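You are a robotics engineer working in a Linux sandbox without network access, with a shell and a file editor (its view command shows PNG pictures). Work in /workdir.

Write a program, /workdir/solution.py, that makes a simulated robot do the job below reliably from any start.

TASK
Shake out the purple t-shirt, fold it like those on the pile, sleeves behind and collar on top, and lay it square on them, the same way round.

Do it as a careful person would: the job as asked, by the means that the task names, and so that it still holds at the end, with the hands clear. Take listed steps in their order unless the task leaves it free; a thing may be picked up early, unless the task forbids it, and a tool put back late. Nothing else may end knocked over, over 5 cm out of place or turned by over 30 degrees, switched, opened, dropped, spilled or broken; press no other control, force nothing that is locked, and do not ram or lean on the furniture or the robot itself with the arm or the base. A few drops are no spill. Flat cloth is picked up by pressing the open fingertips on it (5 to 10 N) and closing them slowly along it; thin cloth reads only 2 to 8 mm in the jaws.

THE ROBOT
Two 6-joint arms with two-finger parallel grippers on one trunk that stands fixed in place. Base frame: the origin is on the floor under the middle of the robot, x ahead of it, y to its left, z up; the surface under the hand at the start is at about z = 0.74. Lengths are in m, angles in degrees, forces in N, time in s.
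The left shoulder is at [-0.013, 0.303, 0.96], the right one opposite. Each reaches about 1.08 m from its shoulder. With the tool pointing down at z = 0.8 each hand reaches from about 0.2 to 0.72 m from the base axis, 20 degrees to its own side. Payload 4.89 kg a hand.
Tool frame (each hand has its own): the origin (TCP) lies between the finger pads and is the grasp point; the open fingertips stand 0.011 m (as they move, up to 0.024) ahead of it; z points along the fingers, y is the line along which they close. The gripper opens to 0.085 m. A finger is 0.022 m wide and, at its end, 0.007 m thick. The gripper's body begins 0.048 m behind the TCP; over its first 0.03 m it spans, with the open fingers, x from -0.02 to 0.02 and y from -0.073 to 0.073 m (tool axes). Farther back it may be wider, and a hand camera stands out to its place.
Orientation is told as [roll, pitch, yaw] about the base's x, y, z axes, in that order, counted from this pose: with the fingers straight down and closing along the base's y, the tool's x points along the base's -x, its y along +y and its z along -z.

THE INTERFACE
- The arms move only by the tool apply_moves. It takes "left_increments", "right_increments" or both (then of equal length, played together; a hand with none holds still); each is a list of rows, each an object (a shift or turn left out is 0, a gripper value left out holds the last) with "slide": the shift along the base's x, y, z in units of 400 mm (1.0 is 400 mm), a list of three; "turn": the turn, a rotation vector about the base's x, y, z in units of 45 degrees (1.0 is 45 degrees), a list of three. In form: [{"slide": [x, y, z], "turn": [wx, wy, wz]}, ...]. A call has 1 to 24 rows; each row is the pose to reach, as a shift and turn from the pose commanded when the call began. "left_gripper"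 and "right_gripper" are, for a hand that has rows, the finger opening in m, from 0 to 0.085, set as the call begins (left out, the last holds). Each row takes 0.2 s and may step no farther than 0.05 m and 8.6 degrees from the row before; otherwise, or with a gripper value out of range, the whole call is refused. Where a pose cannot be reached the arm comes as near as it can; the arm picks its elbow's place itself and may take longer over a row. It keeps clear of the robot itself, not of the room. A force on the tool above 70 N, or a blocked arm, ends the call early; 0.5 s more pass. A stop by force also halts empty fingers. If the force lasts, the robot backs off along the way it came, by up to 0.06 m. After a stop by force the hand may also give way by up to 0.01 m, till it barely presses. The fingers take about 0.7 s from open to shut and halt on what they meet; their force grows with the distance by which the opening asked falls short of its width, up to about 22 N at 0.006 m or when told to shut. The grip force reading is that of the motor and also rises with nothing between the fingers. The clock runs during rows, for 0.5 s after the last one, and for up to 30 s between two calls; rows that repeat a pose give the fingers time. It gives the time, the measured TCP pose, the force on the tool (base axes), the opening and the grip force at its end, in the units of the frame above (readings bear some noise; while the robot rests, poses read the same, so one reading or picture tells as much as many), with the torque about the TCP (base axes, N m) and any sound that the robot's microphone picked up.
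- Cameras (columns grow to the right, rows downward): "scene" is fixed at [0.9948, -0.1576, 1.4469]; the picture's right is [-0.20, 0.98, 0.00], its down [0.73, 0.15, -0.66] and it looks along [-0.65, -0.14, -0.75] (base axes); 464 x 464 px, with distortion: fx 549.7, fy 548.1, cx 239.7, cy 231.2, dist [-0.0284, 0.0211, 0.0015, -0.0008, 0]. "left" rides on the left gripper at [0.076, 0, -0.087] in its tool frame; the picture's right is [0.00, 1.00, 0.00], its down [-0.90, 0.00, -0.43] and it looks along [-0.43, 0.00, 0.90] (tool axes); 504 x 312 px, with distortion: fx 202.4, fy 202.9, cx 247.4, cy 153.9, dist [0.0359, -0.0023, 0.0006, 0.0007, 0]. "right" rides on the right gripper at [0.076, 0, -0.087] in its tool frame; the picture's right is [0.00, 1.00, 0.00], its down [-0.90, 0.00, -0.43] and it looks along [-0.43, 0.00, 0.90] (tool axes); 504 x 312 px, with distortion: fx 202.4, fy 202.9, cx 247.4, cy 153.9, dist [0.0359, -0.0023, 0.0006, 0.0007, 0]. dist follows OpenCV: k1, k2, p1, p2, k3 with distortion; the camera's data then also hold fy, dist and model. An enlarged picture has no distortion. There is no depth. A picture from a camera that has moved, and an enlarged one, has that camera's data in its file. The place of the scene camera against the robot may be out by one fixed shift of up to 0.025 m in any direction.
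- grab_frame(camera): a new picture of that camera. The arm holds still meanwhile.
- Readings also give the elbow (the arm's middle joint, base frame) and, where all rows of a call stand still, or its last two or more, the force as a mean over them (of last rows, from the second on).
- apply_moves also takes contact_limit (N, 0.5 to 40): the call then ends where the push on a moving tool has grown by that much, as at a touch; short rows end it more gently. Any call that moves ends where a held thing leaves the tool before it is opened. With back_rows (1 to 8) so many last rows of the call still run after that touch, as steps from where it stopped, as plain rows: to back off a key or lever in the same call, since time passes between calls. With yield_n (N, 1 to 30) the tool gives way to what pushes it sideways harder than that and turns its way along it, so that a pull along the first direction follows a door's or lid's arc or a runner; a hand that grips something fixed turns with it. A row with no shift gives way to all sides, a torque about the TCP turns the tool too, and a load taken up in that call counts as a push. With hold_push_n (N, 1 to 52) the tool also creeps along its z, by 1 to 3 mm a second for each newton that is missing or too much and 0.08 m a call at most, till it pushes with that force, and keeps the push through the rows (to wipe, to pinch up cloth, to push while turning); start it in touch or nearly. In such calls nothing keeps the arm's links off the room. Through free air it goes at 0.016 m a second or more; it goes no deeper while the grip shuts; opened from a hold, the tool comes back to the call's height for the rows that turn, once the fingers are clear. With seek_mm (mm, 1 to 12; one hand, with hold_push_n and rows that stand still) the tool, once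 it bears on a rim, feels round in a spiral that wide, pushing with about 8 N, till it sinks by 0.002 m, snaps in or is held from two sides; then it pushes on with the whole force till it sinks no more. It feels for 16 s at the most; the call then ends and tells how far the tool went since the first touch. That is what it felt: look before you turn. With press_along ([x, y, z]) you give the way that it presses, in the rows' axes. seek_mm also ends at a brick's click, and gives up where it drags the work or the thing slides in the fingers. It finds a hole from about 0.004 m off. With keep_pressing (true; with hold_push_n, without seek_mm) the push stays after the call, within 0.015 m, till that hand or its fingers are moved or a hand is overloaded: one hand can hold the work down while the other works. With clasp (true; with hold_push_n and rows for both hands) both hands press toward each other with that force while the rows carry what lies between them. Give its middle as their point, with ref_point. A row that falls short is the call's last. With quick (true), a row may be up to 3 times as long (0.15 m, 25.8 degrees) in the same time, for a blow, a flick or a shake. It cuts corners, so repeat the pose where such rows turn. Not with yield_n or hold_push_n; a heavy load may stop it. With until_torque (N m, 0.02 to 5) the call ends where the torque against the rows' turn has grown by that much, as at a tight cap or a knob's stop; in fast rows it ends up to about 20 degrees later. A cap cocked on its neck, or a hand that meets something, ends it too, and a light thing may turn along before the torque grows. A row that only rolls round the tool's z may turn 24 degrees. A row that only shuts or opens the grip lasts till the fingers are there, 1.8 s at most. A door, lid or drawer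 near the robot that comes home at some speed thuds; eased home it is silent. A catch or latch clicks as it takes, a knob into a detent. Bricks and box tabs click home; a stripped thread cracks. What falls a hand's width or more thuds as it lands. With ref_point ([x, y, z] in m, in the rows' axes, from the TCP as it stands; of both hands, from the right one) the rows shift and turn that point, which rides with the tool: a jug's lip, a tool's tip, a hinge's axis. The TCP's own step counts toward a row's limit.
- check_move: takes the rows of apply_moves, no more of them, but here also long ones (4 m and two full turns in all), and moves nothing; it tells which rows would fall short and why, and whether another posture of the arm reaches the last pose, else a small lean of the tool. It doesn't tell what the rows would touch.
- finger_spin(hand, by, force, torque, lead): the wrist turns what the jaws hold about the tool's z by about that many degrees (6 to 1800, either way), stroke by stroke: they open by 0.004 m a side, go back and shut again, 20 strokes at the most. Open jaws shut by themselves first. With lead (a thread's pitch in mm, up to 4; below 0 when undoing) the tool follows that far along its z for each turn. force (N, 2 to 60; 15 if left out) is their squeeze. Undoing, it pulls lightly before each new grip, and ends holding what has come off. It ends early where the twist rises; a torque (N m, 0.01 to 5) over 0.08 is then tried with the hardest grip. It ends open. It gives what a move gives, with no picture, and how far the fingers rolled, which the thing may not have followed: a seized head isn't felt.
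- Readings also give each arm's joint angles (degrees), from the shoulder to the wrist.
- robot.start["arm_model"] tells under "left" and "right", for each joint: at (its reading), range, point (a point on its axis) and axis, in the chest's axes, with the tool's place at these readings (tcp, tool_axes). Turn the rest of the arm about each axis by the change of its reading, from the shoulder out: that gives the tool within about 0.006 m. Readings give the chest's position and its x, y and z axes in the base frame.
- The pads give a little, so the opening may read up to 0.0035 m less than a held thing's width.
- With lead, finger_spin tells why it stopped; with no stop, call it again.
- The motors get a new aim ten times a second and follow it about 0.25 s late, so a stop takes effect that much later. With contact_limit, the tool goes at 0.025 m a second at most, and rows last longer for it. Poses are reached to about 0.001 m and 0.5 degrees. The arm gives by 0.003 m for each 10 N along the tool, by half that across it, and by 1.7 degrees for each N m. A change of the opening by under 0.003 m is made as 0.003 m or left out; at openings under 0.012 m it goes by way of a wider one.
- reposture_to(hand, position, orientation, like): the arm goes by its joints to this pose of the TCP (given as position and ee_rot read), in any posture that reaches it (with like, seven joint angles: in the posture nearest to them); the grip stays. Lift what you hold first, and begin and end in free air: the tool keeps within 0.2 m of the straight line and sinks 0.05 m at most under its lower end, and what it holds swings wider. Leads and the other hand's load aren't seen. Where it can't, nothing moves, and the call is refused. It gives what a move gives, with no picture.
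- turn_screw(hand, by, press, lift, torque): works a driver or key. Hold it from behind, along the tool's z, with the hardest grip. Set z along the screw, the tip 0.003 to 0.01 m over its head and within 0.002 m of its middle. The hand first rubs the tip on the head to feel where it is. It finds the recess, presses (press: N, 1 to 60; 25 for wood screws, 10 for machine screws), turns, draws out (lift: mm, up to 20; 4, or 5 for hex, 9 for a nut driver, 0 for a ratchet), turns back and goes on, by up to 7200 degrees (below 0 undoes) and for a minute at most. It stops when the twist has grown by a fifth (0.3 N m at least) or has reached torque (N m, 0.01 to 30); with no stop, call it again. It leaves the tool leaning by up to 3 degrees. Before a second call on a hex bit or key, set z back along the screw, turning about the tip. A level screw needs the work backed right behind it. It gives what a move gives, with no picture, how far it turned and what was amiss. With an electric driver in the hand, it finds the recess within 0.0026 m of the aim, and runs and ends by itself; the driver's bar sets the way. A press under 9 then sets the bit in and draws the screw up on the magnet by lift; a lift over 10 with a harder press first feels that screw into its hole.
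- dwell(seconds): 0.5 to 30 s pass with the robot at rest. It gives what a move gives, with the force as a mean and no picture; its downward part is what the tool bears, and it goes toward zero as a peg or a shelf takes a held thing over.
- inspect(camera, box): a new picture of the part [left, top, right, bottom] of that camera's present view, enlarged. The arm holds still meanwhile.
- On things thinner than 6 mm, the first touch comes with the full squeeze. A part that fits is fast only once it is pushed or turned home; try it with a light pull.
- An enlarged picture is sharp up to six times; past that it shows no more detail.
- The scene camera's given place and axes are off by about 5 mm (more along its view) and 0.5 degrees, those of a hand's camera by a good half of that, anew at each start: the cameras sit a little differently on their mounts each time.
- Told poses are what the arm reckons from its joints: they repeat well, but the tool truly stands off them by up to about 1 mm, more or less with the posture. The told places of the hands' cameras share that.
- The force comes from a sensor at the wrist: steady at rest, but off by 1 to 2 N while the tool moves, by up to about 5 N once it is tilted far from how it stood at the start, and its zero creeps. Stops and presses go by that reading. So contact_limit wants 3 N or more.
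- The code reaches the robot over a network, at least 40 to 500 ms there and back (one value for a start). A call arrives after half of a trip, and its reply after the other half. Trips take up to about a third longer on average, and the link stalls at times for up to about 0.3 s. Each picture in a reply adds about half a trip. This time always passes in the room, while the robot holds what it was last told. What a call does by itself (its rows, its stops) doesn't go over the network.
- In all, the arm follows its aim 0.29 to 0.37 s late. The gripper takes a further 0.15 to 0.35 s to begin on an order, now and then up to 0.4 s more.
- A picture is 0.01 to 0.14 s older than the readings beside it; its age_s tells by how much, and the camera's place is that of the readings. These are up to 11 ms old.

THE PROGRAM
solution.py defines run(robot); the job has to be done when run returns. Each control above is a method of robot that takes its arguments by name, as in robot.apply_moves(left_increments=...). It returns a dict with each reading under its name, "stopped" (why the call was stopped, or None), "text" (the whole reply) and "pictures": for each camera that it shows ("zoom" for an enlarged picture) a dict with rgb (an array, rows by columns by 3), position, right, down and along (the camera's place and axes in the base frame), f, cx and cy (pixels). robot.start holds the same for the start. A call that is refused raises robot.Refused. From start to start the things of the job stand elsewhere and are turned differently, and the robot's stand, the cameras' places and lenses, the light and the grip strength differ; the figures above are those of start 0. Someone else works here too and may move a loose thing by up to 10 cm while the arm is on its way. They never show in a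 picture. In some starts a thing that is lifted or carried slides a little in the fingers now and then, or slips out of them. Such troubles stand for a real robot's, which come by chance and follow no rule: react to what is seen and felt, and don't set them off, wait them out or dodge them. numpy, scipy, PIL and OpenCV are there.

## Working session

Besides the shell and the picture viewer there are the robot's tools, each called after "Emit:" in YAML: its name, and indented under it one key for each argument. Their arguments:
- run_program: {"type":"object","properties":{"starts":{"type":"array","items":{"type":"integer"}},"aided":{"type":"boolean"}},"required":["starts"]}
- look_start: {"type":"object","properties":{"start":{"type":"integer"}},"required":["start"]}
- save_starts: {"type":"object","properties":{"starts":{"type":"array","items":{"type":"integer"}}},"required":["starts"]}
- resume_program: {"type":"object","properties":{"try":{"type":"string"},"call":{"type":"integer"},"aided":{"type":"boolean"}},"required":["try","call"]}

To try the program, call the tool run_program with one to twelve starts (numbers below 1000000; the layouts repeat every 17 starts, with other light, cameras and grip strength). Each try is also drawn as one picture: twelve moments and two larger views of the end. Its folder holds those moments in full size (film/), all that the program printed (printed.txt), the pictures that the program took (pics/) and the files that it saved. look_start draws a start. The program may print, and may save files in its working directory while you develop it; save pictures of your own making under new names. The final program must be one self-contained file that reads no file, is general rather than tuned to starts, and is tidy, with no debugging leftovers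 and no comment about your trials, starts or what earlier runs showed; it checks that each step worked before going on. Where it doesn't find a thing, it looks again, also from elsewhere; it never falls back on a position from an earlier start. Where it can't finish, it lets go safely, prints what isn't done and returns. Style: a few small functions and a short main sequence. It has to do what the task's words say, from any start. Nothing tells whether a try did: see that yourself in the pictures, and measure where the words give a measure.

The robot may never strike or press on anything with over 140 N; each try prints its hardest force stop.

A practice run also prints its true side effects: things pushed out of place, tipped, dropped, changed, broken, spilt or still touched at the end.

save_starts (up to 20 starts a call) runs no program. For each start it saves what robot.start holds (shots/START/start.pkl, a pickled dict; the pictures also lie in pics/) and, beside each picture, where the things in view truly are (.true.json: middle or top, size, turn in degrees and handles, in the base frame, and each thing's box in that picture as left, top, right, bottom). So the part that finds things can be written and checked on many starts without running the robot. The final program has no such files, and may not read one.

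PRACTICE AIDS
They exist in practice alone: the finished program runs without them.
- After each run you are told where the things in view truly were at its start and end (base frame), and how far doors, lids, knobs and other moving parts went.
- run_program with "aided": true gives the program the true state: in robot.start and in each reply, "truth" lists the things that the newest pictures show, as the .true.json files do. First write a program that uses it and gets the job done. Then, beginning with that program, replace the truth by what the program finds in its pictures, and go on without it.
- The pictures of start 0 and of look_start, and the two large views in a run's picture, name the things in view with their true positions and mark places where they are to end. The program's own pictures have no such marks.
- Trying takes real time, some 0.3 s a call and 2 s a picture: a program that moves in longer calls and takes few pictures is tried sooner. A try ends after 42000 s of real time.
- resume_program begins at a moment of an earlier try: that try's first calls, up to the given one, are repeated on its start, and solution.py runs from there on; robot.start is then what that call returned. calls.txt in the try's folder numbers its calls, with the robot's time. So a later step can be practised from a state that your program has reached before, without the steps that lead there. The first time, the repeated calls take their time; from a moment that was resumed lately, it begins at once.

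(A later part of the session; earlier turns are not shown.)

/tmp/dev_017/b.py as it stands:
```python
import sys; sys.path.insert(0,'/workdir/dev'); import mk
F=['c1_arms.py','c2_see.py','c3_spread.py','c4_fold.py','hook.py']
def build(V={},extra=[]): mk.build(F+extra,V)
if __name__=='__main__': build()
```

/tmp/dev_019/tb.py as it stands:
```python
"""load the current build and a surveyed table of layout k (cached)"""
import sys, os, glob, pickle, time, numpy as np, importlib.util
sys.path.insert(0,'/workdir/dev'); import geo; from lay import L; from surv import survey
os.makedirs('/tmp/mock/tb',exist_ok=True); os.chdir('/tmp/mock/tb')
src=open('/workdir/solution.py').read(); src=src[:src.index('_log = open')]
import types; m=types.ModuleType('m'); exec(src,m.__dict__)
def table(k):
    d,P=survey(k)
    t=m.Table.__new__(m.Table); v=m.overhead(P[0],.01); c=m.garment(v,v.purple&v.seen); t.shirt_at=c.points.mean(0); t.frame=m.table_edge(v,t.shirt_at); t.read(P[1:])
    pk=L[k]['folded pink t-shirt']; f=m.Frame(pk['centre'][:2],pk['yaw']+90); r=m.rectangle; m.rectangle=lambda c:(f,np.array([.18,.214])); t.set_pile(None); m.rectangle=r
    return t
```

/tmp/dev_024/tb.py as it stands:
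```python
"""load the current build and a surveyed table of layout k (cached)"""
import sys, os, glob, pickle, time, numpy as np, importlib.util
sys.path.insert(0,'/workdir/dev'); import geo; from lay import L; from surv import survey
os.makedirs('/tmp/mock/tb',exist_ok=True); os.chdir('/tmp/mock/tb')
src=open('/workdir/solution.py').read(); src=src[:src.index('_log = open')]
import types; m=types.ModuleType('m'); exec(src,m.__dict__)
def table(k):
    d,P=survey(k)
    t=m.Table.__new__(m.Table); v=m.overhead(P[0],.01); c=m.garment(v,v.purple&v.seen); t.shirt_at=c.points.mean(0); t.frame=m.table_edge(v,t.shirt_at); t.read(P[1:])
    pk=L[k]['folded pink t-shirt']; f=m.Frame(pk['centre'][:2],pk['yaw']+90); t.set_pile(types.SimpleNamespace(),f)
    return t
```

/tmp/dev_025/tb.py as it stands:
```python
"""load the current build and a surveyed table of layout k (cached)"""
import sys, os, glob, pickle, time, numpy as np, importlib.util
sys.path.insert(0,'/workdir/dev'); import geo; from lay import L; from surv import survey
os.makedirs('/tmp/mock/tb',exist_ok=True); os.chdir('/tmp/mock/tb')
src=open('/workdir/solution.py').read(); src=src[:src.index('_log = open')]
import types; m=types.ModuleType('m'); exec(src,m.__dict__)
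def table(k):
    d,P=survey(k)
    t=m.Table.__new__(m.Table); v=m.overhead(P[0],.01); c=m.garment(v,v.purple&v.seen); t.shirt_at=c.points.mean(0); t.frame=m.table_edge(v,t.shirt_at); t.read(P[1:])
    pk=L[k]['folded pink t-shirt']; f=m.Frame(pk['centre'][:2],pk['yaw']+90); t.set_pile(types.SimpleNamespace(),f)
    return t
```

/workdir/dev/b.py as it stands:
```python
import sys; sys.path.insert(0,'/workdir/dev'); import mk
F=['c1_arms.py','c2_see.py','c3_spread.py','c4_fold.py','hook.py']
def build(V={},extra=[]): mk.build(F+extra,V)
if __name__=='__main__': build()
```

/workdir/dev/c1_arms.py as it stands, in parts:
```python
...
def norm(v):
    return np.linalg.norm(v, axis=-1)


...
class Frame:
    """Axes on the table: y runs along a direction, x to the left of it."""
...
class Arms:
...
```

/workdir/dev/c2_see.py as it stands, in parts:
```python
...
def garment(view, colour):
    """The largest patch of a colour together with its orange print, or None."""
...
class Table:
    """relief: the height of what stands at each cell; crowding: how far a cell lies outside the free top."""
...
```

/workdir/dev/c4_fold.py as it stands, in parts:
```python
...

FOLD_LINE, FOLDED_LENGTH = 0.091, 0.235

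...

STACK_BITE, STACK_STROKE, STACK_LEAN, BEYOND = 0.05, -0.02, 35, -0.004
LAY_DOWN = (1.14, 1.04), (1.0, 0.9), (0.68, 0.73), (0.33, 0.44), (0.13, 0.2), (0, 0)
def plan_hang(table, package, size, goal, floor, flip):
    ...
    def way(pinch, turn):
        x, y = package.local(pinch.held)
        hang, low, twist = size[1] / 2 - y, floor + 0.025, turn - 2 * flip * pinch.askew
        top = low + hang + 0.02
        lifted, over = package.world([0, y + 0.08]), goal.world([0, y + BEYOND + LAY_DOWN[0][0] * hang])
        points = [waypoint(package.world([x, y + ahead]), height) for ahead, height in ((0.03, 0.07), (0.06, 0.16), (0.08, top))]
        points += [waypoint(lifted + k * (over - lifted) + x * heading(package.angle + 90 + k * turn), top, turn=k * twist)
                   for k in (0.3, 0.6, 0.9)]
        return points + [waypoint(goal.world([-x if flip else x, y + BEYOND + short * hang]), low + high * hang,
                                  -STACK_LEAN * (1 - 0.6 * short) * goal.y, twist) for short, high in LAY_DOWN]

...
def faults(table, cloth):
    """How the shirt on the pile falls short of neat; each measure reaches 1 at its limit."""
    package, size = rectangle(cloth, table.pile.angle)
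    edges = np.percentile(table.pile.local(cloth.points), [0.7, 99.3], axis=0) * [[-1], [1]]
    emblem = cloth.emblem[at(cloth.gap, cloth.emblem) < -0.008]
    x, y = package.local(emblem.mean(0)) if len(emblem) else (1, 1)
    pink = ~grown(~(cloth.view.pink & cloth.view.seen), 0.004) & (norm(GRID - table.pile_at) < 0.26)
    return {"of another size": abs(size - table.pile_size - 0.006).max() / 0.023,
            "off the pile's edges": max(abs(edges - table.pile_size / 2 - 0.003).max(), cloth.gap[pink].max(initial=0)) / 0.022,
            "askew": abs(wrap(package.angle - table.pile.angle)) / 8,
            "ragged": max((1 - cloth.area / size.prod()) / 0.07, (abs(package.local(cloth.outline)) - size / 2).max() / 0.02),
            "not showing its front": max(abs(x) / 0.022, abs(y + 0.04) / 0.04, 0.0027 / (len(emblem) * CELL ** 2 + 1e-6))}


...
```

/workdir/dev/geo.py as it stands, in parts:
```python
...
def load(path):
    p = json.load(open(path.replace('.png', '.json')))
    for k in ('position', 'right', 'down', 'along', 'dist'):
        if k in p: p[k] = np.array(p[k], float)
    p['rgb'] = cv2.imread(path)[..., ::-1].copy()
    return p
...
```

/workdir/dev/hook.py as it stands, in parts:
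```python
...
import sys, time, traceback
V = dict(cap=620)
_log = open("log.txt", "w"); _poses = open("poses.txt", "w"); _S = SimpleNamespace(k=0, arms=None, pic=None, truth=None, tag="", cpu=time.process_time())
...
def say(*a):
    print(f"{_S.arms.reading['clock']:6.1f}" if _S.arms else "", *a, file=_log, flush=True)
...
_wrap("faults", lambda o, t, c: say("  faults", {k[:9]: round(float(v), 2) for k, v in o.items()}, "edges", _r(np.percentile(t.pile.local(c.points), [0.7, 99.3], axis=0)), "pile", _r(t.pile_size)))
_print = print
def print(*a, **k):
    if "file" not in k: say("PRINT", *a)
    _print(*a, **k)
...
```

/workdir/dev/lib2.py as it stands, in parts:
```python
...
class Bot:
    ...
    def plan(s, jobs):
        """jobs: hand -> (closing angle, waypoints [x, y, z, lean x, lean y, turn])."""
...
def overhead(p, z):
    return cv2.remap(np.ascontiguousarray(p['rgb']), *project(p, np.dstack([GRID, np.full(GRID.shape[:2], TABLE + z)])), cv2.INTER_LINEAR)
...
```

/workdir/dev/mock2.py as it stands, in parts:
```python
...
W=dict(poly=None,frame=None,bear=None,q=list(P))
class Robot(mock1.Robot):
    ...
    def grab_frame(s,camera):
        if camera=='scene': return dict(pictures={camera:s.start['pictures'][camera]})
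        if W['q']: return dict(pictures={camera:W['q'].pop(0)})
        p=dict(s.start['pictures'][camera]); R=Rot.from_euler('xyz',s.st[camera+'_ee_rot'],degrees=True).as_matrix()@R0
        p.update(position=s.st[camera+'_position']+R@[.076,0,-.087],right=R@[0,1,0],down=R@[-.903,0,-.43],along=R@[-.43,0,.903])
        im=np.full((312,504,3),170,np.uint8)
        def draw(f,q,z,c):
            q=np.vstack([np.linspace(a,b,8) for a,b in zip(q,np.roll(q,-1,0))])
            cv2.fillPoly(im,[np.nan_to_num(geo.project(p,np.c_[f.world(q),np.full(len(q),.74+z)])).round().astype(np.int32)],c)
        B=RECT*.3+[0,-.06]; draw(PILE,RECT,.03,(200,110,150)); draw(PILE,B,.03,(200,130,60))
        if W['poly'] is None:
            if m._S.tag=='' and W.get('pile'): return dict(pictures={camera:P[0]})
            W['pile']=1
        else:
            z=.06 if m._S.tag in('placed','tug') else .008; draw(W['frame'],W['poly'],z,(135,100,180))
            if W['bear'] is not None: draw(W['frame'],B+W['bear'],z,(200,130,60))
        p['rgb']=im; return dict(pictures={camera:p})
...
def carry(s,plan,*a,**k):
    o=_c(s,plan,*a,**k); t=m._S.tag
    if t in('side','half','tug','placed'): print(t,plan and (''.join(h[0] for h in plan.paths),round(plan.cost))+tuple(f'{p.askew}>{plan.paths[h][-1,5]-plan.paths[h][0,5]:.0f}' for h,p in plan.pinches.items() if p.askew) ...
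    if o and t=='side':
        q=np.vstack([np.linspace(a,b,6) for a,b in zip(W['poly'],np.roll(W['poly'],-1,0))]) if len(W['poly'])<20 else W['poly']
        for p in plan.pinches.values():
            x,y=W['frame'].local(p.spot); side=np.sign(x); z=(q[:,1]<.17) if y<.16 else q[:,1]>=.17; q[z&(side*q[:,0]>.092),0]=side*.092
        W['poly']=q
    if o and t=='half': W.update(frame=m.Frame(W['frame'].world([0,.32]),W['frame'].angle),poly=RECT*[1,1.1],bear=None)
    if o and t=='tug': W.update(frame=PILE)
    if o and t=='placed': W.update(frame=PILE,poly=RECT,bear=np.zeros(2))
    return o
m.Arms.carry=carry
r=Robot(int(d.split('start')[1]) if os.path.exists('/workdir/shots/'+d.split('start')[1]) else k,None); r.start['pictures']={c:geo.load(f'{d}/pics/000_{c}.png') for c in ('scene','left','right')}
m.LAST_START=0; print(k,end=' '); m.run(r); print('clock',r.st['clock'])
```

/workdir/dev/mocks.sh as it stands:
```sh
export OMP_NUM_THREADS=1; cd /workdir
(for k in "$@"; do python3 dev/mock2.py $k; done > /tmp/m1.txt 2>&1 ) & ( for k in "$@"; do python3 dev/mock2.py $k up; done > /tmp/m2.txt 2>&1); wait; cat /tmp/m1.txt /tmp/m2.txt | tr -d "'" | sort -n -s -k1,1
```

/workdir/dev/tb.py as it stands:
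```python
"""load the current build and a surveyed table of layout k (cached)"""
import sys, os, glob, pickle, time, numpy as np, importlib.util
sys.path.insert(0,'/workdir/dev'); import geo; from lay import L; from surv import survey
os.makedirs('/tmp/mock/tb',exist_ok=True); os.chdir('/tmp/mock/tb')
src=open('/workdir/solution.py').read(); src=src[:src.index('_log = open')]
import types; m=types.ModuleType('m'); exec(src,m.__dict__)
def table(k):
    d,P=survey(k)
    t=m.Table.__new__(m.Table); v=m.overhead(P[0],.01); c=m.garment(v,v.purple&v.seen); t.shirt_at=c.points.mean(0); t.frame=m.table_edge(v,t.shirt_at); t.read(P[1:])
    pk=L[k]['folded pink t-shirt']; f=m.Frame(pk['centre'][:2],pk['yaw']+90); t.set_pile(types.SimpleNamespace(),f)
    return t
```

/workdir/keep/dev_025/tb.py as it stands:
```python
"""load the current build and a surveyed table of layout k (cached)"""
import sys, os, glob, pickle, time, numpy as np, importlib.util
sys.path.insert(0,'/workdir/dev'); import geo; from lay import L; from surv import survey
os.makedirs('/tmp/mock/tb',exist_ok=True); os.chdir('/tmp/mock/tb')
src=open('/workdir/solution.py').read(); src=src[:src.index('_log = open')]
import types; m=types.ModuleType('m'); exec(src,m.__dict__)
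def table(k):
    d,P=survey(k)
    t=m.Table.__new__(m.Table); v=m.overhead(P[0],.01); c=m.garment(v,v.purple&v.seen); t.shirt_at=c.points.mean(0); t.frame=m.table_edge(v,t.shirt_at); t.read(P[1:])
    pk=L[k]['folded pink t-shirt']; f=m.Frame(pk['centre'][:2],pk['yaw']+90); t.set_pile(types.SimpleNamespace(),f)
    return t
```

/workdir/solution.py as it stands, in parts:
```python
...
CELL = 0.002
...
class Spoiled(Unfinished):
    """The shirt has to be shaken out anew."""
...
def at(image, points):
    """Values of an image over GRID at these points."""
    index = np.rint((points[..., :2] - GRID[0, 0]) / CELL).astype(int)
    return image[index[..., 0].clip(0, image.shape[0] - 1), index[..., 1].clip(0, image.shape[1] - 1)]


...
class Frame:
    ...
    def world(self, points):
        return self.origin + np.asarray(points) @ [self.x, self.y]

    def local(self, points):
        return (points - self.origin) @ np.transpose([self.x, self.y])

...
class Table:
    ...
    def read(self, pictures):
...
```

View /workdir/v/a.png

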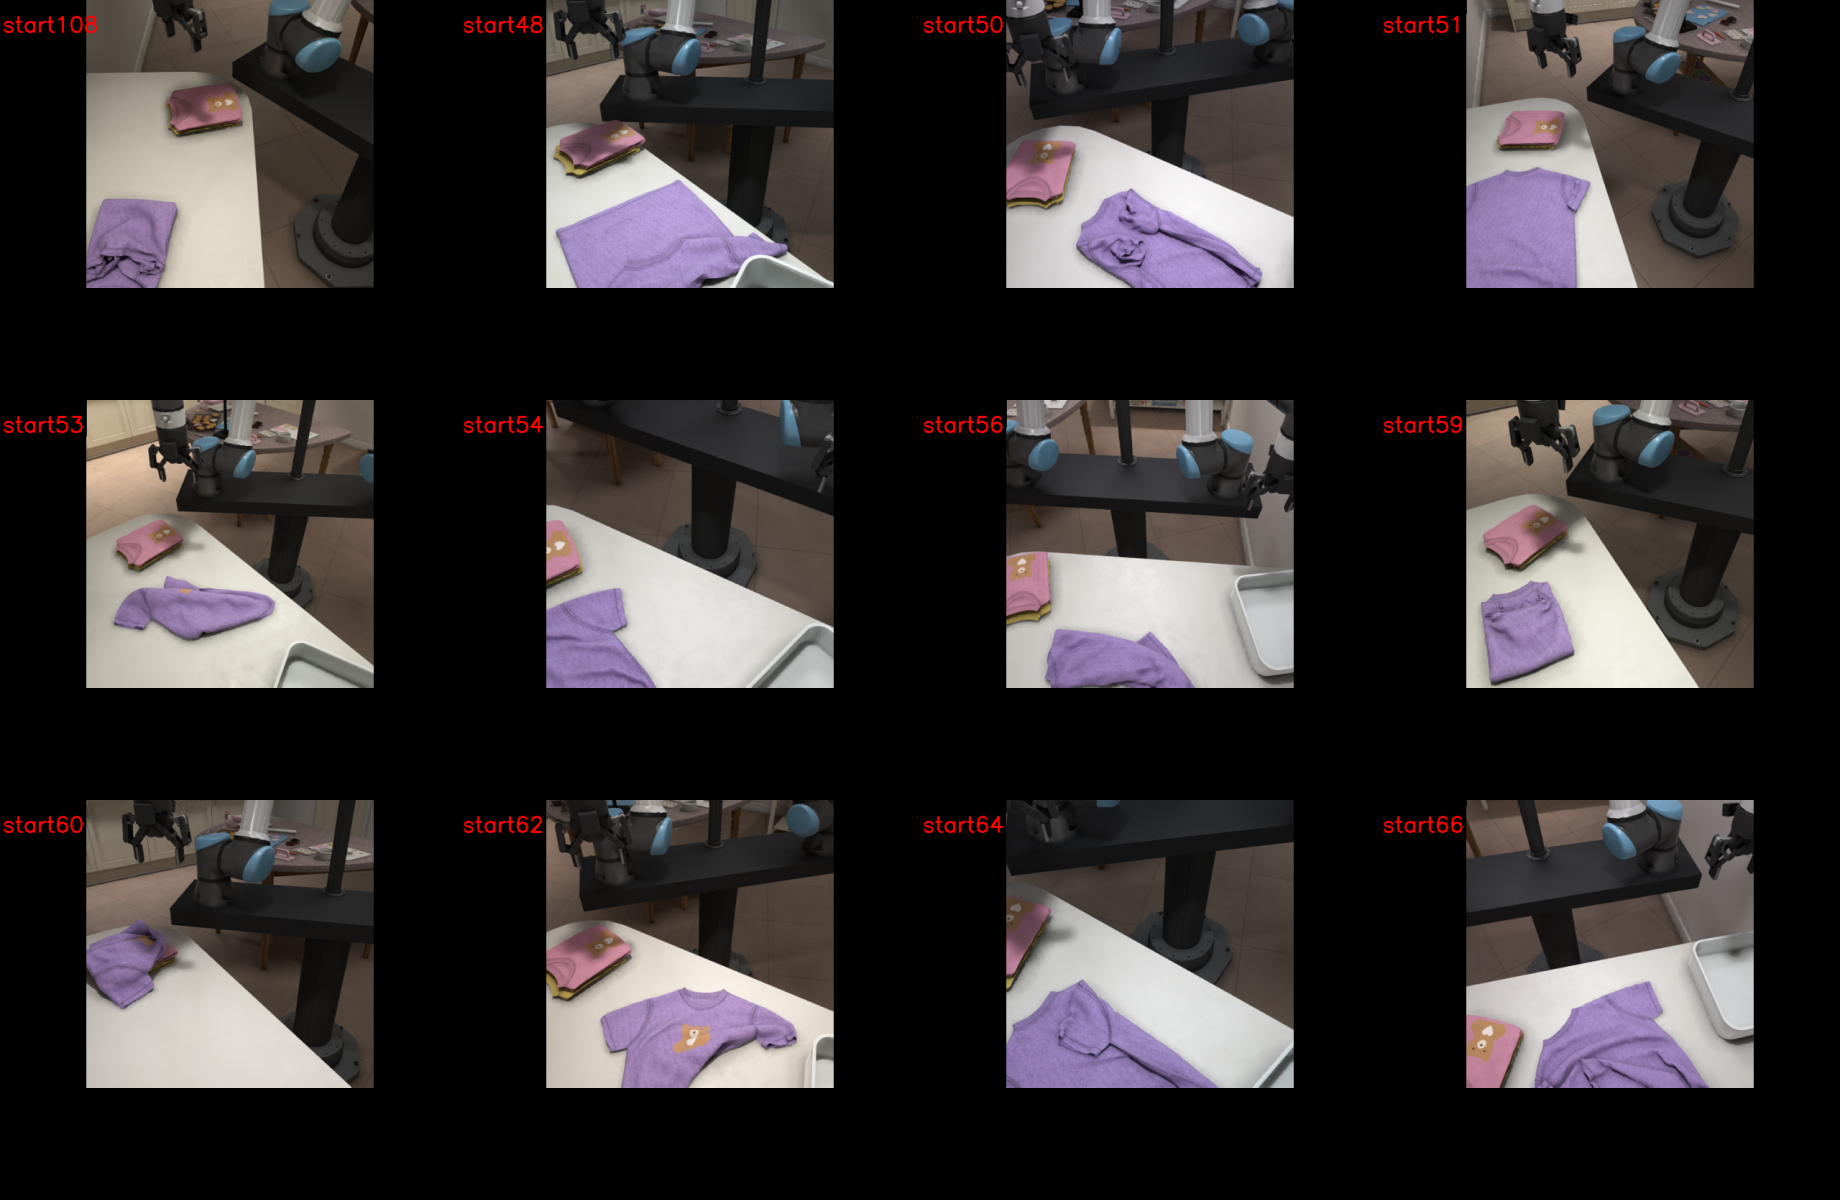

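```bash
cd /workdir; python3 - <<'E'
p='dev/c4_fold.py'; s=open(p).read()
s=s.replace("FOLD_LINE, FOLDED_LENGTH = 0.091, 0.235","FOLD_LINE, FOLDED_LENGTH = 0.091, 0.227")
s=s.replace("STACK_BITE, STACK_STROKE, STACK_LEAN, BEYOND = 0.05, -0.02, 35, -0.004","STACK_BITE, STACK_STROKE, STACK_LEAN, COLLAR_END = 0.05, -0.02, 35, 0.095")
s=s.replace("goal.world([0, y + BEYOND + LAY_DOWN[0][0] * hang])","goal.world([0, COLLAR_END + (LAY_DOWN[0][0] - 1) * hang])")
s=s.replace("y + BEYOND + short * hang]","COLLAR_END + (short - 1) * hang]")
s=s.replace('''    emblem = cloth.emblem[at(cloth.gap, cloth.emblem) < -0.008]
    x, y = package.local(emblem.mean(0)) if len(emblem) else (1, 1)
''','''    outline, emblem = package.local(cloth.outline), package.local(cloth.emblem[at(cloth.gap, cloth.emblem) < -0.008])
    if len(emblem) * CELL ** 2 < 0.0027:
        return {"not showing its front": np.inf}
    chest = outline[abs(outline[:, 0] - emblem[:, 0].mean()) < 0.03, 1].max() - np.percentile(emblem[:, 1], 99)
''')
s=s.replace('''(abs(package.local(cloth.outline)) - size / 2).max() / 0.02),
            "not showing its front": max(abs(x) / 0.022, abs(y + 0.04) / 0.04, 0.0027 / (len(emblem) * CELL ** 2 + 1e-6))}''','''(abs(outline) - size / 2).max() / 0.016),
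            "not showing its collar in the middle": max(abs(emblem[:, 0].mean()) / 0.022, 0.07 / max(chest, 0.01))}''')
open(p,'w').write(s)
p='dev/hook.py'; s=open(p).read()
s=s.replace('V = dict(cap=620)','V = dict(cap=690)')
s=s.replace('''_print = print''','''_stack = stack
def stack(arms, *a):
    _stack(arms, *a); say("SUCCESS")
    if arms.reading["clock"] < V["cap"] - 290: raise Spoiled("practice")
_print = print''')
open(p,'w').write(s)
E
python3 dev/b.py; grep -n "COLLAR_END\|BEYOND" solution.py; sed -n 1,20p dev/geo.py; ls runs/030_start51/pics runs/025_start31/pics | tail -40; grep -n "placed\|faults\|see purple" runs/030_start51/log.txt | cut -c1-200
```

```text
[]
978:STACK_BITE, STACK_STROKE, STACK_LEAN, COLLAR_END = 0.05, -0.02, 35, 0.095
988:        lifted, over = package.world([0, y + 0.08]), goal.world([0, COLLAR_END + (LAY_DOWN[0][0] - 1) * hang])
992:        return points + [waypoint(goal.world([-x if flip else x, COLLAR_END + (short - 1) * hang]), low + high * hang,
import numpy as np, cv2, json, pickle
def load(path):
    p = json.load(open(path.replace('.png', '.json')))
    for k in ('position', 'right', 'down', 'along', 'dist'):
        if k in p: p[k] = np.array(p[k], float)
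    p['rgb'] = cv2.imread(path)[..., ::-1].copy()
    return p
def project(p, P):
    d = P - p['position']
    z = d @ p['along']; z = np.where(z > 1e-3, z, np.nan)
    x = d @ p['right'] / z; y = d @ p['down'] / z
    k1, k2, p1, p2, k3 = p.get('dist', np.zeros(5))
    r2 = x * x + y * y
    g = np.where(r2 < 4, 1 + k1 * r2 + k2 * r2 ** 2 + k3 * r2 ** 3, np.nan)
    xd = x * g + 2 * p1 * x * y + p2 * (r2 + 2 * x * x); yd = y * g + p1 * (r2 + 2 * y * y) + 2 * p2 * x * y
    return np.stack([p['f'] * xd + p['cx'], p.get('fy', p['f']) * yd + p['cy']], -1)
def ortho(p, x0, x1, y0, y1, res=.002, z=.74):
    X, Y = np.meshgrid(np.arange(x1, x0, -res), np.arange(y1, y0, -res), indexing='ij')
    uv = np.nan_to_num(project(p, np.stack([X, Y, np.full_like(X, z)], -1)), nan=-9).astype(np.float32)
    return cv2.remap(p['rgb'], uv[..., 0], uv[..., 1], cv2.INTER_LINEAR)
runs/030_start51/pics:
142_right.json
142_right.png
144_right.json
144_right.png
156_right.json
156_right.png
168_right.json
168_right.png
179_right.json
179_right.png
4: 277.9   see purple 1 call 2 [0.681, -0.448] area 0.037 emblem 0 whole True {'centre': [0.69, -0.445, 0.756], 'corners': [[0.804, -0.473, 0.745], [0.708, -0.321, 0.752], [0.556, -0.444, 0.742], [0.6
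27: 337.7   see purple 2 call 25 [0.455, -0.49] area 0.0408 emblem 42 whole True {'centre': [0.448, -0.487, 0.8], 'corners': [[0.577, -0.537, 0.787], [0.484, -0.368, 0.798], [0.33, -0.454, 0.797], [0.
29: 337.7   faults {'of anothe': 0.66, 'off the p': 0.62, 'askew': 0.12, 'ragged': 0.44, 'not showi': 0.65} edges [[-0.093, -0.097], [0.106, 0.114]] pile [0.178, 0.209]
35: 358.0   see purple 3 call 35 [0.469, -0.655] area 0.0405 emblem 43 whole True {'centre': [0.462, -0.651, 0.8], 'corners': [[0.586, -0.712, 0.787], [0.509, -0.535, 0.797], [0.348, -0.608, 0.797], [
37: 358.0   faults {'of anothe': 0.6, 'off the p': 0.79, 'askew': 0.5, 'ragged': 0.42, 'not showi': 0.63} edges [[-0.092, -0.093], [0.109, 0.118]] pile [0.178, 0.209]ls: cannot access 'runs/025_start31/pics': No such file or directory
```

```bash
cd /workdir; ls runs/031_start108/pics runs/029_start53/pics | tr '\n' ' '; grep "pile \[" runs/030_start51/log.txt runs/031_start108/log.txt | cut -c1-120; cat > dev/t_f.py <<'E'
from tb import *
import types
def ev(pic,pile,ang,size=(.178,.21)):
    v=m.overhead(geo.load(pic),.052); c=m.garment(v,v.purple&v.seen)
    t=types.SimpleNamespace(pile=m.Frame(pile,ang),pile_at=np.array(pile),pile_size=np.array(size))
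    print(pic[14:],{k[:12]:round(float(x),2) for k,x in m.faults(t,c).items()})
import re
for d in ('030_start51','031_start108'):
    l=[x for x in open(f'/workdir/runs/{d}/log.txt') if re.search(r'\d+   pile \[',x)][-1]
    a=list(map(float,re.findall(r'-?\d+\.\d+',l)))
    ev(sorted(glob.glob(f'/workdir/runs/{d}/pics/*.png'))[-1],a[1:3],a[3])
E
python3 dev/t_f.py
```

```text
runs/029_start53/pics: 000_left.json 000_left.png 000_right.json 000_right.png 000_scene.json 000_scene.png 002_right.json 002_right.png 005_right.json 005_right.png 007_right.json 007_right.png 009_right.json 009_right.png 012_right.json 012_right.png 015_right.json 015_right.png 032_right.json 032_right.png 049_right.json 049_right.png 067_right.json 067_right.png 082_right.json 082_right.png 097_right.json 097_right.png 113_right.json 113_right.png 127_right.json 127_right.png 142_right.json 142_right.png 158_right.json 158_right.png 174_right.json 174_right.png 185_right.json 185_right.png 195_right.json 195_right.png 206_right.json 206_right.png 208_right.json 208_right.png 220_right.json 220_right.png 222_right.json 222_right.png 236_right.json 236_right.png 238_right.json 238_right.png  runs/031_start108/pics: 127_right.json 127_right.png 129_right.json 129_right.png 142_right.json 142_right.png 157_right.json 157_right.png runs/030_start51/log.txt: 276.3   pile [0.453, -0.656] -63.0
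runs/030_start51/log.txt: 280.1   pile [0.455, -0.649] -63.3
runs/030_start51/log.txt: 294.0   pile [0.508, -0.622] -63.3
runs/030_start51/log.txt: 303.1   pile [0.441, -0.488] -63.3
runs/030_start51/log.txt: 306.7   pile [0.446, -0.483] -60.9
runs/030_start51/log.txt: 337.7   faults {'of anothe': 0.66, 'off the p': 0.62, 'askew': 0.12, 'ragged': 0.44, 'not show
runs/030_start51/log.txt: 346.5   pile [0.519, -0.613] -60.9
runs/030_start51/log.txt: 354.4   pile [0.455, -0.649] -60.9
runs/030_start51/log.txt: 358.0   faults {'of anothe': 0.6, 'off the p': 0.79, 'askew': 0.5, 'ragged': 0.42, 'not showi'
runs/031_start108/log.txt: 240.2   pile [0.38, -0.522] -31.0
runs/031_start108/log.txt: 244.7   pile [0.373, -0.521] -29.9
runs/031_start108/log.txt: 348.2   faults {'of anothe': 0.89, 'off the p': 0.83, 'askew': 0.88, 'ragged': 0.92, 'not sho
030_start51/pics/179_right.png {'of another s': 0.61, 'off the pile': 0.78, 'askew': 0.38, 'ragged': 0.55, 'not showing ': 0.69}
031_start108/pics/157_right.png {'of another s': 0.95, 'off the pile': 0.89, 'askew': 0.88, 'ragged': 0.92, 'not showing ': 1.12}
```

```bash
cd /workdir; sed -i 's|0.07 / max(chest, 0.01)|0.08 / max(chest, 0.01)|' dev/c4_fold.py; python3 - <<'E'
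p='/workdir/dev/mock2.py'; s=open(p).read()
s=s.replace("    if o and t=='tug': W.update(frame=PILE)\n    if o and t=='placed': W.update(frame=PILE,poly=RECT,bear=np.zeros(2))\n","    if o and t=='placed': W.update(frame=plan.note[0],poly=RECT,bear=np.array([0,.02]))\n")
s=s.replace("m.Arms.carry=carry","""m.Arms.carry=carry
_sp=m.Table.set_pile
def sp(t,a,f):
    global PILE
    if W['frame'] is not None and W['bear'] is not None and m.norm(W['frame'].origin-PILE.origin)<.02: W['frame']=f
    PILE=f; _sp(t,a,f)
m.Table.set_pile=sp""")
s=s.replace("z=.06 if m._S.tag in('placed','tug') else .008","z=.052 if m.norm(W['frame'].origin-PILE.origin)<.02 else .008")
s=s.replace("m.LAST_START=0;","m.LAST_START=0; m.V['cap']=1e5 ; m.stack=m._stack;")
open(p,'w').write(s)
E
python3 dev/b.py; timeout 560 bash dev/mocks.sh 2 1
```

```text
[]
1 lay 0 [-0.07  0.05] side (rl, 9) side (rl, 7) half (lr, 50) placed (lr, 272, 88, [30, 16]) placed (lr, 484, 60, [33, 42]) clock 217.6
1 lay -180 [-0.04  0.47] side (l, 4) side (l, 2) side (rl, 48) half (rl, 60) placed (rl, 64, -31, [33, 37]) clock 198.7
2 lay 100 [-0.22  0.29] side (rl, 98) side (r, 5) side (r, 3) half (lr, 124, -20>40) placed (lr, 694, 39, [31, 27]) placed (lr, 180, 40, [31, 0]) clock 274.7
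2 lay -110 [0.14 0.33] side (lr, 167) side (r, 5) side (r, 2) half (rl, 96, 40>-80) placed (rl, 561, 19, [30, 10]) placed (lr, 167, -88, [30, 0]) clock 279.5
```

```bash
cd /workdir; cp -r dev keep/dev_033
```

```text
(no output)
```

Emit:
run_program:
  starts: [65,67,68,70,71,72,73,75,76,77,78,79]
  aided: true

```text
start 65: the program ran to its end; ended at 724 s after 274 calls; force stops 0; side effects: none; picture: runs/033_start65/film.png
truly, at the start (base frame, m): purple t-shirt middle [0.696, -0.321, 0.772], its own corners (two of the hem, then the upper outer ends) [[0.636, -0.269, 0.741], [0.693, -0.314, 0.741], [0.661, -0.425, 0.741], [0.711, -0.228, 0.741]], the middle of its top edge [0.739, -0.397, 0.745], 20% lying open; folded pink t-shirt middle [0.405, -0.557, 0.771], turned -134.0 degrees
truly, at the end (base frame, m): purple t-shirt middle [0.682, -0.2, 0.755], its own corners (two of the hem, then the upper outer ends) [[0.77, -0.244, 0.746], [0.569, -0.253, 0.749], [0.707, -0.272, 0.745], [0.726, -0.219, 0.744]], the middle of its top edge [0.698, -0.315, 0.743], 31% lying open; folded pink t-shirt middle [0.4, -0.563, 0.771], turned -136.0 degrees; folded yellow t-shirt middle [0.399, -0.568, 0.75], turned -137.0 degrees
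Starting over: the shirt on the pile is of another size
Not done: cap

start 67: the program ran to its end; ended at 514 s after 163 calls; force stops 0; side effects: none; picture: runs/033_start67/film.png
truly, at the start (base frame, m): purple t-shirt middle [0.713, -0.229, 0.775], its own corners (two of the hem, then the upper outer ends) [[0.677, -0.255, 0.741], [0.698, -0.206, 0.742], [0.788, -0.141, 0.741], [0.726, -0.298, 0.741]], the middle of its top edge [0.734, -0.208, 0.796], 19% lying open; folded pink t-shirt middle [0.463, -0.52, 0.771], turned -105.0 degrees; folded yellow t-shirt middle [0.461, -0.527, 0.75], turned -107.0 degrees
truly, at the end (base frame, m): purple t-shirt middle [0.45, -0.513, 0.795], its own corners (two of the hem, then the upper outer ends) [[0.549, -0.468, 0.789], [0.405, -0.615, 0.742], [0.476, -0.584, 0.783], [0.502, -0.48, 0.798]], the middle of its top edge [0.584, -0.533, 0.775], 34% lying open; folded yellow t-shirt middle [0.461, -0.527, 0.75], turned -107.0 degrees

start 68: the program ran to its end; ended at 697 s after 262 calls; force stops 0; side effects: none; picture: runs/033_start68/film.png
truly, at the start (base frame, m): purple t-shirt middle [0.731, -0.352, 0.775], its own corners (two of the hem, then the upper outer ends) [[0.767, -0.326, 0.741], [0.746, -0.375, 0.742], [0.656, -0.44, 0.741], [0.718, -0.283, 0.741]], the middle of its top edge [0.71, -0.372, 0.796], 18% lying open; folded pink t-shirt middle [0.453, -0.656, 0.771], turned -153.0 degrees; folded yellow t-shirt middle [0.45, -0.659, 0.75], turned -154.0 degrees
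truly, at the end (base frame, m): purple t-shirt middle [0.752, -0.39, 0.751], its own corners (two of the hem, then the upper outer ends) [[0.834, -0.218, 0.784], [0.932, -0.288, 0.767], [0.734, -0.485, 0.761], [0.666, -0.427, 0.763]], the middle of its top edge [0.617, -0.537, 0.744], 50% lying open; folded pink t-shirt middle [0.453, -0.656, 0.771], turned -153.0 degrees; folded yellow t-shirt middle [0.45, -0.659, 0.75], turned -154.0 degrees
Not done: cap

start 70: the program ran to its end; ended at 441 s after 137 calls; force stops 0; side effects: none; picture: runs/033_start70/film.png
truly, at the start (base frame, m): purple t-shirt middle [0.678, -0.335, 0.775], its own corners (two of the hem, then the upper outer ends) [[0.642, -0.361, 0.741], [0.663, -0.312, 0.742], [0.752, -0.247, 0.741], [0.69, -0.404, 0.741]], the middle of its top edge [0.699, -0.315, 0.796], 19% lying open; folded pink t-shirt middle [0.417, -0.608, 0.771], turned -134.0 degrees; folded yellow t-shirt middle [0.417, -0.613, 0.75], turned -135.0 degrees
truly, at the end (base frame, m): purple t-shirt middle [0.416, -0.599, 0.795], its own corners (two of the hem, then the upper outer ends) [[0.52, -0.608, 0.784], [0.414, -0.719, 0.785], [0.408, -0.692, 0.79], [0.473, -0.593, 0.791]], the middle of its top edge [0.518, -0.661, 0.783], 31% lying open; folded pink t-shirt middle [0.428, -0.609, 0.771], turned -127.0 degrees; folded yellow t-shirt middle [0.435, -0.609, 0.75], turned -128.0 degrees

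start 71: the program ran to its end; ended at 717 s after 256 calls; force stops 0; side effects: none; picture: runs/033_start71/film.png
truly, at the start (base frame, m): purple t-shirt middle [0.716, 0.218, 0.775], its own corners (two of the hem, then the upper outer ends) [[0.723, 0.262, 0.741], [0.743, 0.212, 0.742], [0.726, 0.102, 0.741], [0.658, 0.258, 0.741]], the middle of its top edge [0.715, 0.188, 0.796], 18% lying open; folded pink t-shirt middle [0.706, -0.168, 0.771], turned -120.0 degrees; folded yellow t-shirt middle [0.704, -0.168, 0.75], turned -121.0 degrees; washing tub middle [0.711, 0.566, 0.782], turned -110.0 degrees
truly, at the end (base frame, m): purple t-shirt middle [0.73, 0.162, 0.745], its own corners (two of the hem, then the upper outer ends) [[0.61, 0.402, 0.743], [0.471, 0.154, 0.72], [0.73, -0.015, 0.741], [0.893, 0.247, 0.741]], the middle of its top edge [0.9, 0.063, 0.742], 92% lying open; washing tub middle [0.711, 0.566, 0.782], turned -110.0 degrees
Starting over: the shirt on the pile is not showing its collar in the middle
Not done: cap

start 72: the program ran to its end; ended at 699 s after 258 calls; force stops 0; side effects: none; picture: runs/033_start72/film.png
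truly, at the start (base frame, m): purple t-shirt middle [0.696, -0.387, 0.775], its own corners (two of the hem, then the upper outer ends) [[0.732, -0.361, 0.741], [0.71, -0.411, 0.742], [0.621, -0.476, 0.741], [0.683, -0.318, 0.741]], the middle of its top edge [0.675, -0.408, 0.796], 18% lying open; folded pink t-shirt middle [0.442, -0.67, 0.771], turned -123.0 degrees; folded yellow t-shirt middle [0.447, -0.672, 0.75], turned -124.0 degrees
truly, at the end (base frame, m): purple t-shirt middle [0.726, -0.428, 0.749], its own corners (two of the hem, then the upper outer ends) [[0.818, -0.221, 0.769], [0.944, -0.36, 0.75], [0.75, -0.52, 0.758], [0.646, -0.474, 0.764]], the middle of its top edge [0.604, -0.579, 0.742], 53% lying open; folded pink t-shirt middle [0.45, -0.676, 0.771], turned -118.0 degrees; folded yellow t-shirt middle [0.454, -0.678, 0.75], turned -119.0 degrees
Starting over: the shirt on the pile is off the pile's edges and askew
Not done: cap

start 73: the program ran to its end; ended at 626 s after 222 calls; force stops 0; side effects: none; picture: runs/033_start73/film.png
truly, at the start (base frame, m): purple t-shirt middle [0.616, 0.168, 0.775], its own corners (two of the hem, then the upper outer ends) [[0.623, 0.212, 0.741], [0.643, 0.162, 0.742], [0.626, 0.052, 0.741], [0.558, 0.208, 0.741]], the middle of its top edge [0.615, 0.138, 0.796], 18% lying open; washing tub middle [0.602, 0.562, 0.782], turned -78.0 degrees; folded pink t-shirt middle [0.585, -0.243, 0.771], turned -71.0 degrees; folded yellow t-shirt middle [0.589, -0.245, 0.75], turned -72.0 degrees; gingham towel middle [0.951, 0.504, 0.761], its own corners [[0.94, 0.529, 0.741], [1.022, 0.379, 0.746], [0.883, 0.4, 0.741], [0.913, 0.668, 0.743]], 21% lying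 open
truly, at the end (base frame, m): purple t-shirt middle [0.571, -0.256, 0.795], its own corners (two of the hem, then the upper outer ends) [[0.585, -0.153, 0.76], [0.657, -0.334, 0.759], [0.604, -0.223, 0.797], [0.608, -0.272, 0.787]], the middle of its top edge [0.696, -0.194, 0.783], 33% lying open; washing tub middle [0.602, 0.562, 0.782], turned -78.0 degrees; folded pink t-shirt middle [0.596, -0.246, 0.771], turned -69.0 degrees; folded yellow t-shirt middle [0.6, -0.25, 0.75], turned -70.0 degrees
Starting over: the shirt on the pile is of another size

start 75: the program ran to its end; ended at 505 s after 159 calls; force stops 0; side effects: none; picture: runs/033_start75/film.png
truly, at the start (base frame, m): purple t-shirt middle [0.666, 0.242, 0.775], its own corners (two of the hem, then the upper outer ends) [[0.659, 0.198, 0.741], [0.639, 0.248, 0.742], [0.657, 0.357, 0.741], [0.724, 0.202, 0.741]], the middle of its top edge [0.667, 0.271, 0.796], 19% lying open; washing tub middle [0.638, 0.634, 0.782], turned -99.0 degrees; folded pink t-shirt middle [0.668, -0.132, 0.771], turned -75.0 degrees; folded yellow t-shirt middle [0.673, -0.131, 0.75], turned -76.0 degrees
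truly, at the end (base frame, m): purple t-shirt middle [0.664, -0.139, 0.796], its own corners (two of the hem, then the upper outer ends) [[0.715, -0.085, 0.793], [0.764, -0.169, 0.789], [0.737, -0.174, 0.793], [0.688, -0.096, 0.798]], the middle of its top edge [0.782, -0.119, 0.783], 31% lying open; washing tub middle [0.639, 0.638, 0.782], turned -99.0 degrees

start 76: the program ran to its end; ended at 737 s after 255 calls; force stops 0; side effects: none; picture: runs/033_start76/film.png
truly, at the start (base frame, m): purple t-shirt middle [0.677, -0.331, 0.772], its own corners (two of the hem, then the upper outer ends) [[0.738, -0.382, 0.741], [0.68, -0.338, 0.741], [0.713, -0.227, 0.741], [0.663, -0.423, 0.741]], the middle of its top edge [0.635, -0.254, 0.745], 20% lying open; folded pink t-shirt middle [0.412, -0.58, 0.771], turned -113.0 degrees; folded yellow t-shirt middle [0.412, -0.586, 0.75], turned -114.0 degrees
truly, at the end (base frame, m): purple t-shirt middle [0.669, -0.222, 0.756], its own corners (two of the hem, then the upper outer ends) [[0.723, -0.286, 0.744], [0.57, -0.238, 0.753], [0.676, -0.294, 0.754], [0.678, -0.241, 0.749]], the middle of its top edge [0.636, -0.34, 0.742], 31% lying open; folded pink t-shirt middle [0.382, -0.583, 0.771], turned -103.0 degrees; folded yellow t-shirt middle [0.394, -0.593, 0.75], turned -110.0 degrees
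Starting over: the shirt on the pile is of another size
Not done: cap

start 77: the program ran to its end; ended at 660 s after 258 calls; force stops 0; side effects: none; picture: runs/033_start77/film.png
truly, at the start (base frame, m): purple t-shirt middle [0.677, -0.331, 0.772], its own corners (two of the hem, then the upper outer ends) [[0.738, -0.382, 0.741], [0.68, -0.338, 0.741], [0.713, -0.227, 0.741], [0.663, -0.423, 0.741]], the middle of its top edge [0.635, -0.254, 0.745], 20% lying open; folded pink t-shirt middle [0.452, -0.6, 0.771], turned -121.0 degrees; folded yellow t-shirt middle [0.456, -0.602, 0.75], turned -122.0 degrees; washing tub middle [0.956, -0.029, 0.782], turned -149.0 degrees
truly, at the end (base frame, m): purple t-shirt middle [0.421, -0.629, 0.795], its own corners (two of the hem, then the upper outer ends) [[0.511, -0.672, 0.783], [0.38, -0.734, 0.78], [0.447, -0.635, 0.795], [0.437, -0.685, 0.792]], the middle of its top edge [0.462, -0.757, 0.783], 32% lying open; folded pink t-shirt middle [0.438, -0.642, 0.771], turned -149.0 degrees; folded yellow t-shirt middle [0.434, -0.647, 0.75], turned -149.0 degrees
Starting over: the shirt on the pile is off the pile's edges and askew

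start 78: the program ran to its end; ended at 710 s after 220 calls; force stops 0; side effects: none; picture: runs/033_start78/film.png
truly, at the start (base frame, m): purple t-shirt middle [0.719, 0.215, 0.772], its own corners (two of the hem, then the upper outer ends) [[0.64, 0.209, 0.741], [0.712, 0.218, 0.741], [0.768, 0.116, 0.741], [0.664, 0.291, 0.741]], the middle of its top edge [0.803, 0.191, 0.745], 20% lying open; folded pink t-shirt middle [0.748, -0.168, 0.771], turned -75.0 degrees; folded yellow t-shirt middle [0.753, -0.167, 0.75], turned -76.0 degrees
truly, at the end (base frame, m): purple t-shirt middle [0.749, 0.185, 0.745], its own corners (two of the hem, then the upper outer ends) [[0.982, 0.292, 0.753], [0.964, 0.105, 0.761], [0.64, 0.182, 0.757], [0.658, 0.397, 0.754]], the middle of its top edge [0.546, 0.168, 0.742], 74% lying open
Starting over: the folded shirt is not of the pile's shape
Not done: cap

start 79: the program ran to its end; ended at 695 s after 264 calls; force stops 0; side effects: none; picture: runs/033_start79/film.png
truly, at the start (base frame, m): purple t-shirt middle [0.731, -0.281, 0.775], its own corners (two of the hem, then the upper outer ends) [[0.767, -0.255, 0.741], [0.746, -0.305, 0.742], [0.656, -0.37, 0.741], [0.718, -0.212, 0.741]], the middle of its top edge [0.71, -0.302, 0.796], 18% lying open; folded pink t-shirt middle [0.447, -0.571, 0.771], turned -147.0 degrees; folded yellow t-shirt middle [0.44, -0.579, 0.75], turned -148.0 degrees
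truly, at the end (base frame, m): purple t-shirt middle [0.717, -0.341, 0.748], its own corners (two of the hem, then the upper outer ends) [[0.594, -0.543, 0.755], [0.531, -0.469, 0.756], [0.779, -0.265, 0.764], [0.777, -0.309, 0.766]], the middle of its top edge [0.86, -0.211, 0.742], 53% lying open; folded pink t-shirt middle [0.447, -0.571, 0.771], turned -147.0 degrees; folded yellow t-shirt middle [0.44, -0.579, 0.75], turned -148.0 degrees
Starting over: the folded shirt is not of the pile's shape
Not done: cap
```

```bash
cd /workdir; cat > dev/line.sh <<'E'
cd /workdir; for d in runs/$1_*; do echo "== ${d#runs/}: $(grep -E "^ *[0-9.]+ (draw_out|lay_by_tips|lay_by_hem|fold_sides|fold_in_half|push_pile|lay_on_pile|PRINT|SUCCESS|end|  stopover)" $d/log.txt | sed -E 's/ call [0-9]+//; s/^ +//; s/\.[0-9] +/:/; s/lay_by_//; s/draw_out/draw/; s/fold_in_//; s/fold_//; s/PRINT //; s/Starting over: the/**/' | tr '\n' ' ')"; done
E
bash dev/line.sh 033; grep -E "faults|STOP|TRAVEL|FORCE" runs/033_*/log.txt | sed 's/runs.033_start//; s/.log.txt//' | cut -c1-230
```

```text
== 033_start65: 37:draw 67:tips 101:hem 140:sides 195:half 218:lay_on_pile 218:stopover 277:push_pile 329:push_pile 340:** shirt on the pile is of another size 342:draw 376:tips 406:hem 447:hem 450:hem 453:tips 455:draw 486:tips 516:tips 551:hem 583:sides 638:half 671:lay_on_pile 671:stopover 721:Not done: cap 723:end 
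== 033_start67: 42:draw 75:tips 110:hem 149:hem 193:hem 230:hem 274:sides 364:half 392:lay_on_pile 392:stopover 511:SUCCESS 514:end 
== 033_start68: 38:draw 74:tips 108:tips 143:draw 179:tips 209:draw 242:tips 245:draw 275:tips 278:draw 307:tips 342:draw 377:tips 411:hem 414:hem 416:tips 418:draw 454:tips 489:hem 531:hem 571:hem 608:hem 640:sides 694:Not done: cap 697:end 
== 033_start70: 41:draw 77:tips 117:hem 163:sides 229:half 263:lay_on_pile 263:stopover 327:push_pile 406:push_pile 437:SUCCESS 440:end 
== 033_start71: 41:draw 73:tips 103:tips 134:hem 172:sides 265:half 360:lay_on_pile 360:stopover 478:** shirt on the pile is not showing its collar in the middle 480:draw 517:hem 552:hem 592:tips 613:draw 646:tips 678:hem 714:Not done: cap 716:end 
== 033_start72: 36:draw 64:tips 95:tips 133:hem 170:hem 209:sides 265:half 294:lay_on_pile 294:stopover 353:push_pile 413:push_pile 433:** shirt on the pile is off the pile's edges and askew 435:draw 471:tips 545:hem 581:hem 617:hem 656:sides 697:Not done: cap 699:end 
== 033_start73: 40:draw 73:tips 101:tips 133:hem 167:sides 215:half 245:lay_on_pile 245:stopover 338:** shirt on the pile is of another size 340:draw 375:tips 377:draw 411:tips 443:hem 479:hem 511:sides 563:half 588:lay_on_pile 623:SUCCESS 625:end 
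== 033_start75: 42:draw 80:tips 120:draw 154:tips 194:tips 231:hem 270:hem 316:sides 366:half 394:lay_on_pile 394:stopover 501:SUCCESS 504:end 
== 033_start76: 40:draw 78:tips 118:hem 154:hem 195:sides 276:half 318:lay_on_pile 361:** shirt on the pile is of another size 364:draw 399:tips 439:hem 489:hem 537:hem 574:sides 640:half 680:lay_on_pile 680:stopover 734:Not done: cap 737:end 
== 033_start77: 37:draw 69:tips 99:hem 128:hem 160:sides 219:half 248:lay_on_pile 248:push_pile 300:push_pile 314:** shirt on the pile is off the pile's edges and askew 316:draw 348:tips 350:draw 381:tips 414:hem 455:hem 495:sides 556:half 590:lay_on_pile 590:push_pile 645:push_pile 658:SUCCESS 660:end 
== 033_start78: 43:draw 77:tips 112:hem 153:sides 206:half 239:lay_on_pile 239:stopover 304:stopover 376:** folded shirt is not of the pile's shape 379:draw 414:tips 449:draw 483:tips 516:tips 554:hem 596:hem 634:hem 677:sides 707:Not done: cap 709:end 
== 033_start79: 37:draw 69:tips 97:tips 129:hem 164:sides 222:half 251:lay_on_pile 251:stopover 310:** folded shirt is not of the pile's shape 312:draw 341:tips 343:draw 375:tips 405:draw 436:tips 471:hem 505:tips 540:tips 579:hem 621:hem 658:sides 693:Not done: cap 695:end 
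65: 329.8   faults {'of anothe': 1.11, 'off the p': 0.73, 'askew': 0.0, 'ragged': 0.79, 'not showi': 0.75} edges [[-0.105, -0.125], [0.106, 0.111]] pile [0.179, 0.212]
67: 511.7   faults {'of anothe': 0.77, 'off the p': 0.57, 'askew': 0.38, 'ragged': 0.92, 'not showi': 0.91} edges [[-0.103, -0.113], [0.101, 0.112]] pile [0.175, 0.208]
70: 406.7   faults {'of anothe': 0.94, 'off the p': 0.7, 'askew': 0.25, 'ragged': 0.66, 'not showi': 0.85} edges [[-0.106, -0.109], [0.097, 0.105]] pile [0.174, 0.207]
70: 437.9   faults {'of anothe': 0.93, 'off the p': 0.71, 'askew': 0.12, 'ragged': 0.6, 'not showi': 0.83} edges [[-0.097, -0.102], [0.106, 0.113]] pile [0.174, 0.207]
71: 274.7    FORCE 112 33
71: 297.7    FORCE 120 34
71: 478.2   faults {'of anothe': 0.58, 'off the p': 0.62, 'askew': 0.25, 'ragged': 0.59, 'not showi': 1.04} edges [[-0.105, -0.108], [0.095, 0.116]] pile [0.176, 0.209]
72: 413.8   faults {'of anothe': 0.65, 'off the p': 0.57, 'askew': 0.12, 'ragged': 0.37, 'not showi': 0.9} edges [[-0.102, -0.095], [0.093, 0.111]] pile [0.176, 0.208]
72: 433.8   faults {'of anothe': 0.64, 'off the p': 1.18, 'askew': 1.12, 'ragged': 0.37, 'not showi': 0.92} edges [[-0.096, -0.081], [0.109, 0.131]] pile [0.176, 0.208]
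73: 338.1   faults {'of anothe': 1.05, 'off the p': 0.92, 'askew': 0.25, 'ragged': 0.58, 'not showi': 0.77} edges [[-0.111, -0.108], [0.094, 0.112]] pile [0.175, 0.208]
73: 623.8   faults {'of anothe': 0.89, 'off the p': 0.62, 'askew': 0.12, 'ragged': 0.76, 'not showi': 0.72} edges [[-0.103, -0.121], [0.1, 0.113]] pile [0.175, 0.208]
75: 501.2   faults {'of anothe': 0.65, 'off the p': 0.7, 'askew': 0.38, 'ragged': 0.26, 'not showi': 0.8} edges [[-0.107, -0.102], [0.093, 0.111]] pile [0.176, 0.209]
76: 361.5   faults {'of anothe': 1.36, 'off the p': 0.98, 'askew': 0.88, 'ragged': 0.71, 'not showi': 0.78} edges [[-0.102, -0.113], [0.112, 0.114]] pile [0.176, 0.211]
77: 300.5   faults {'of anothe': 0.9, 'off the p': 0.51, 'askew': 0.5, 'ragged': 0.61, 'not showi': 0.71} edges [[-0.102, -0.119], [0.104, 0.109]] pile [0.178, 0.211]
77: 314.1   faults {'of anothe': 0.88, 'off the p': 2.89, 'askew': 3.88, 'ragged': 0.67, 'not showi': 0.69} edges [[-0.156, -0.141], [0.08, 0.109]] pile [0.178, 0.211]
77: 645.5   faults {'of anothe': 0.92, 'off the p': 0.94, 'askew': 0.62, 'ragged': 0.65, 'not showi': 0.64} edges [[-0.113, -0.115], [0.097, 0.117]] pile [0.178, 0.211]
77: 658.0   faults {'of anothe': 0.92, 'off the p': 0.88, 'askew': 0.62, 'ragged': 0.68, 'not showi': 0.65} edges [[-0.111, -0.109], [0.098, 0.123]] pile [0.178, 0.211]
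```

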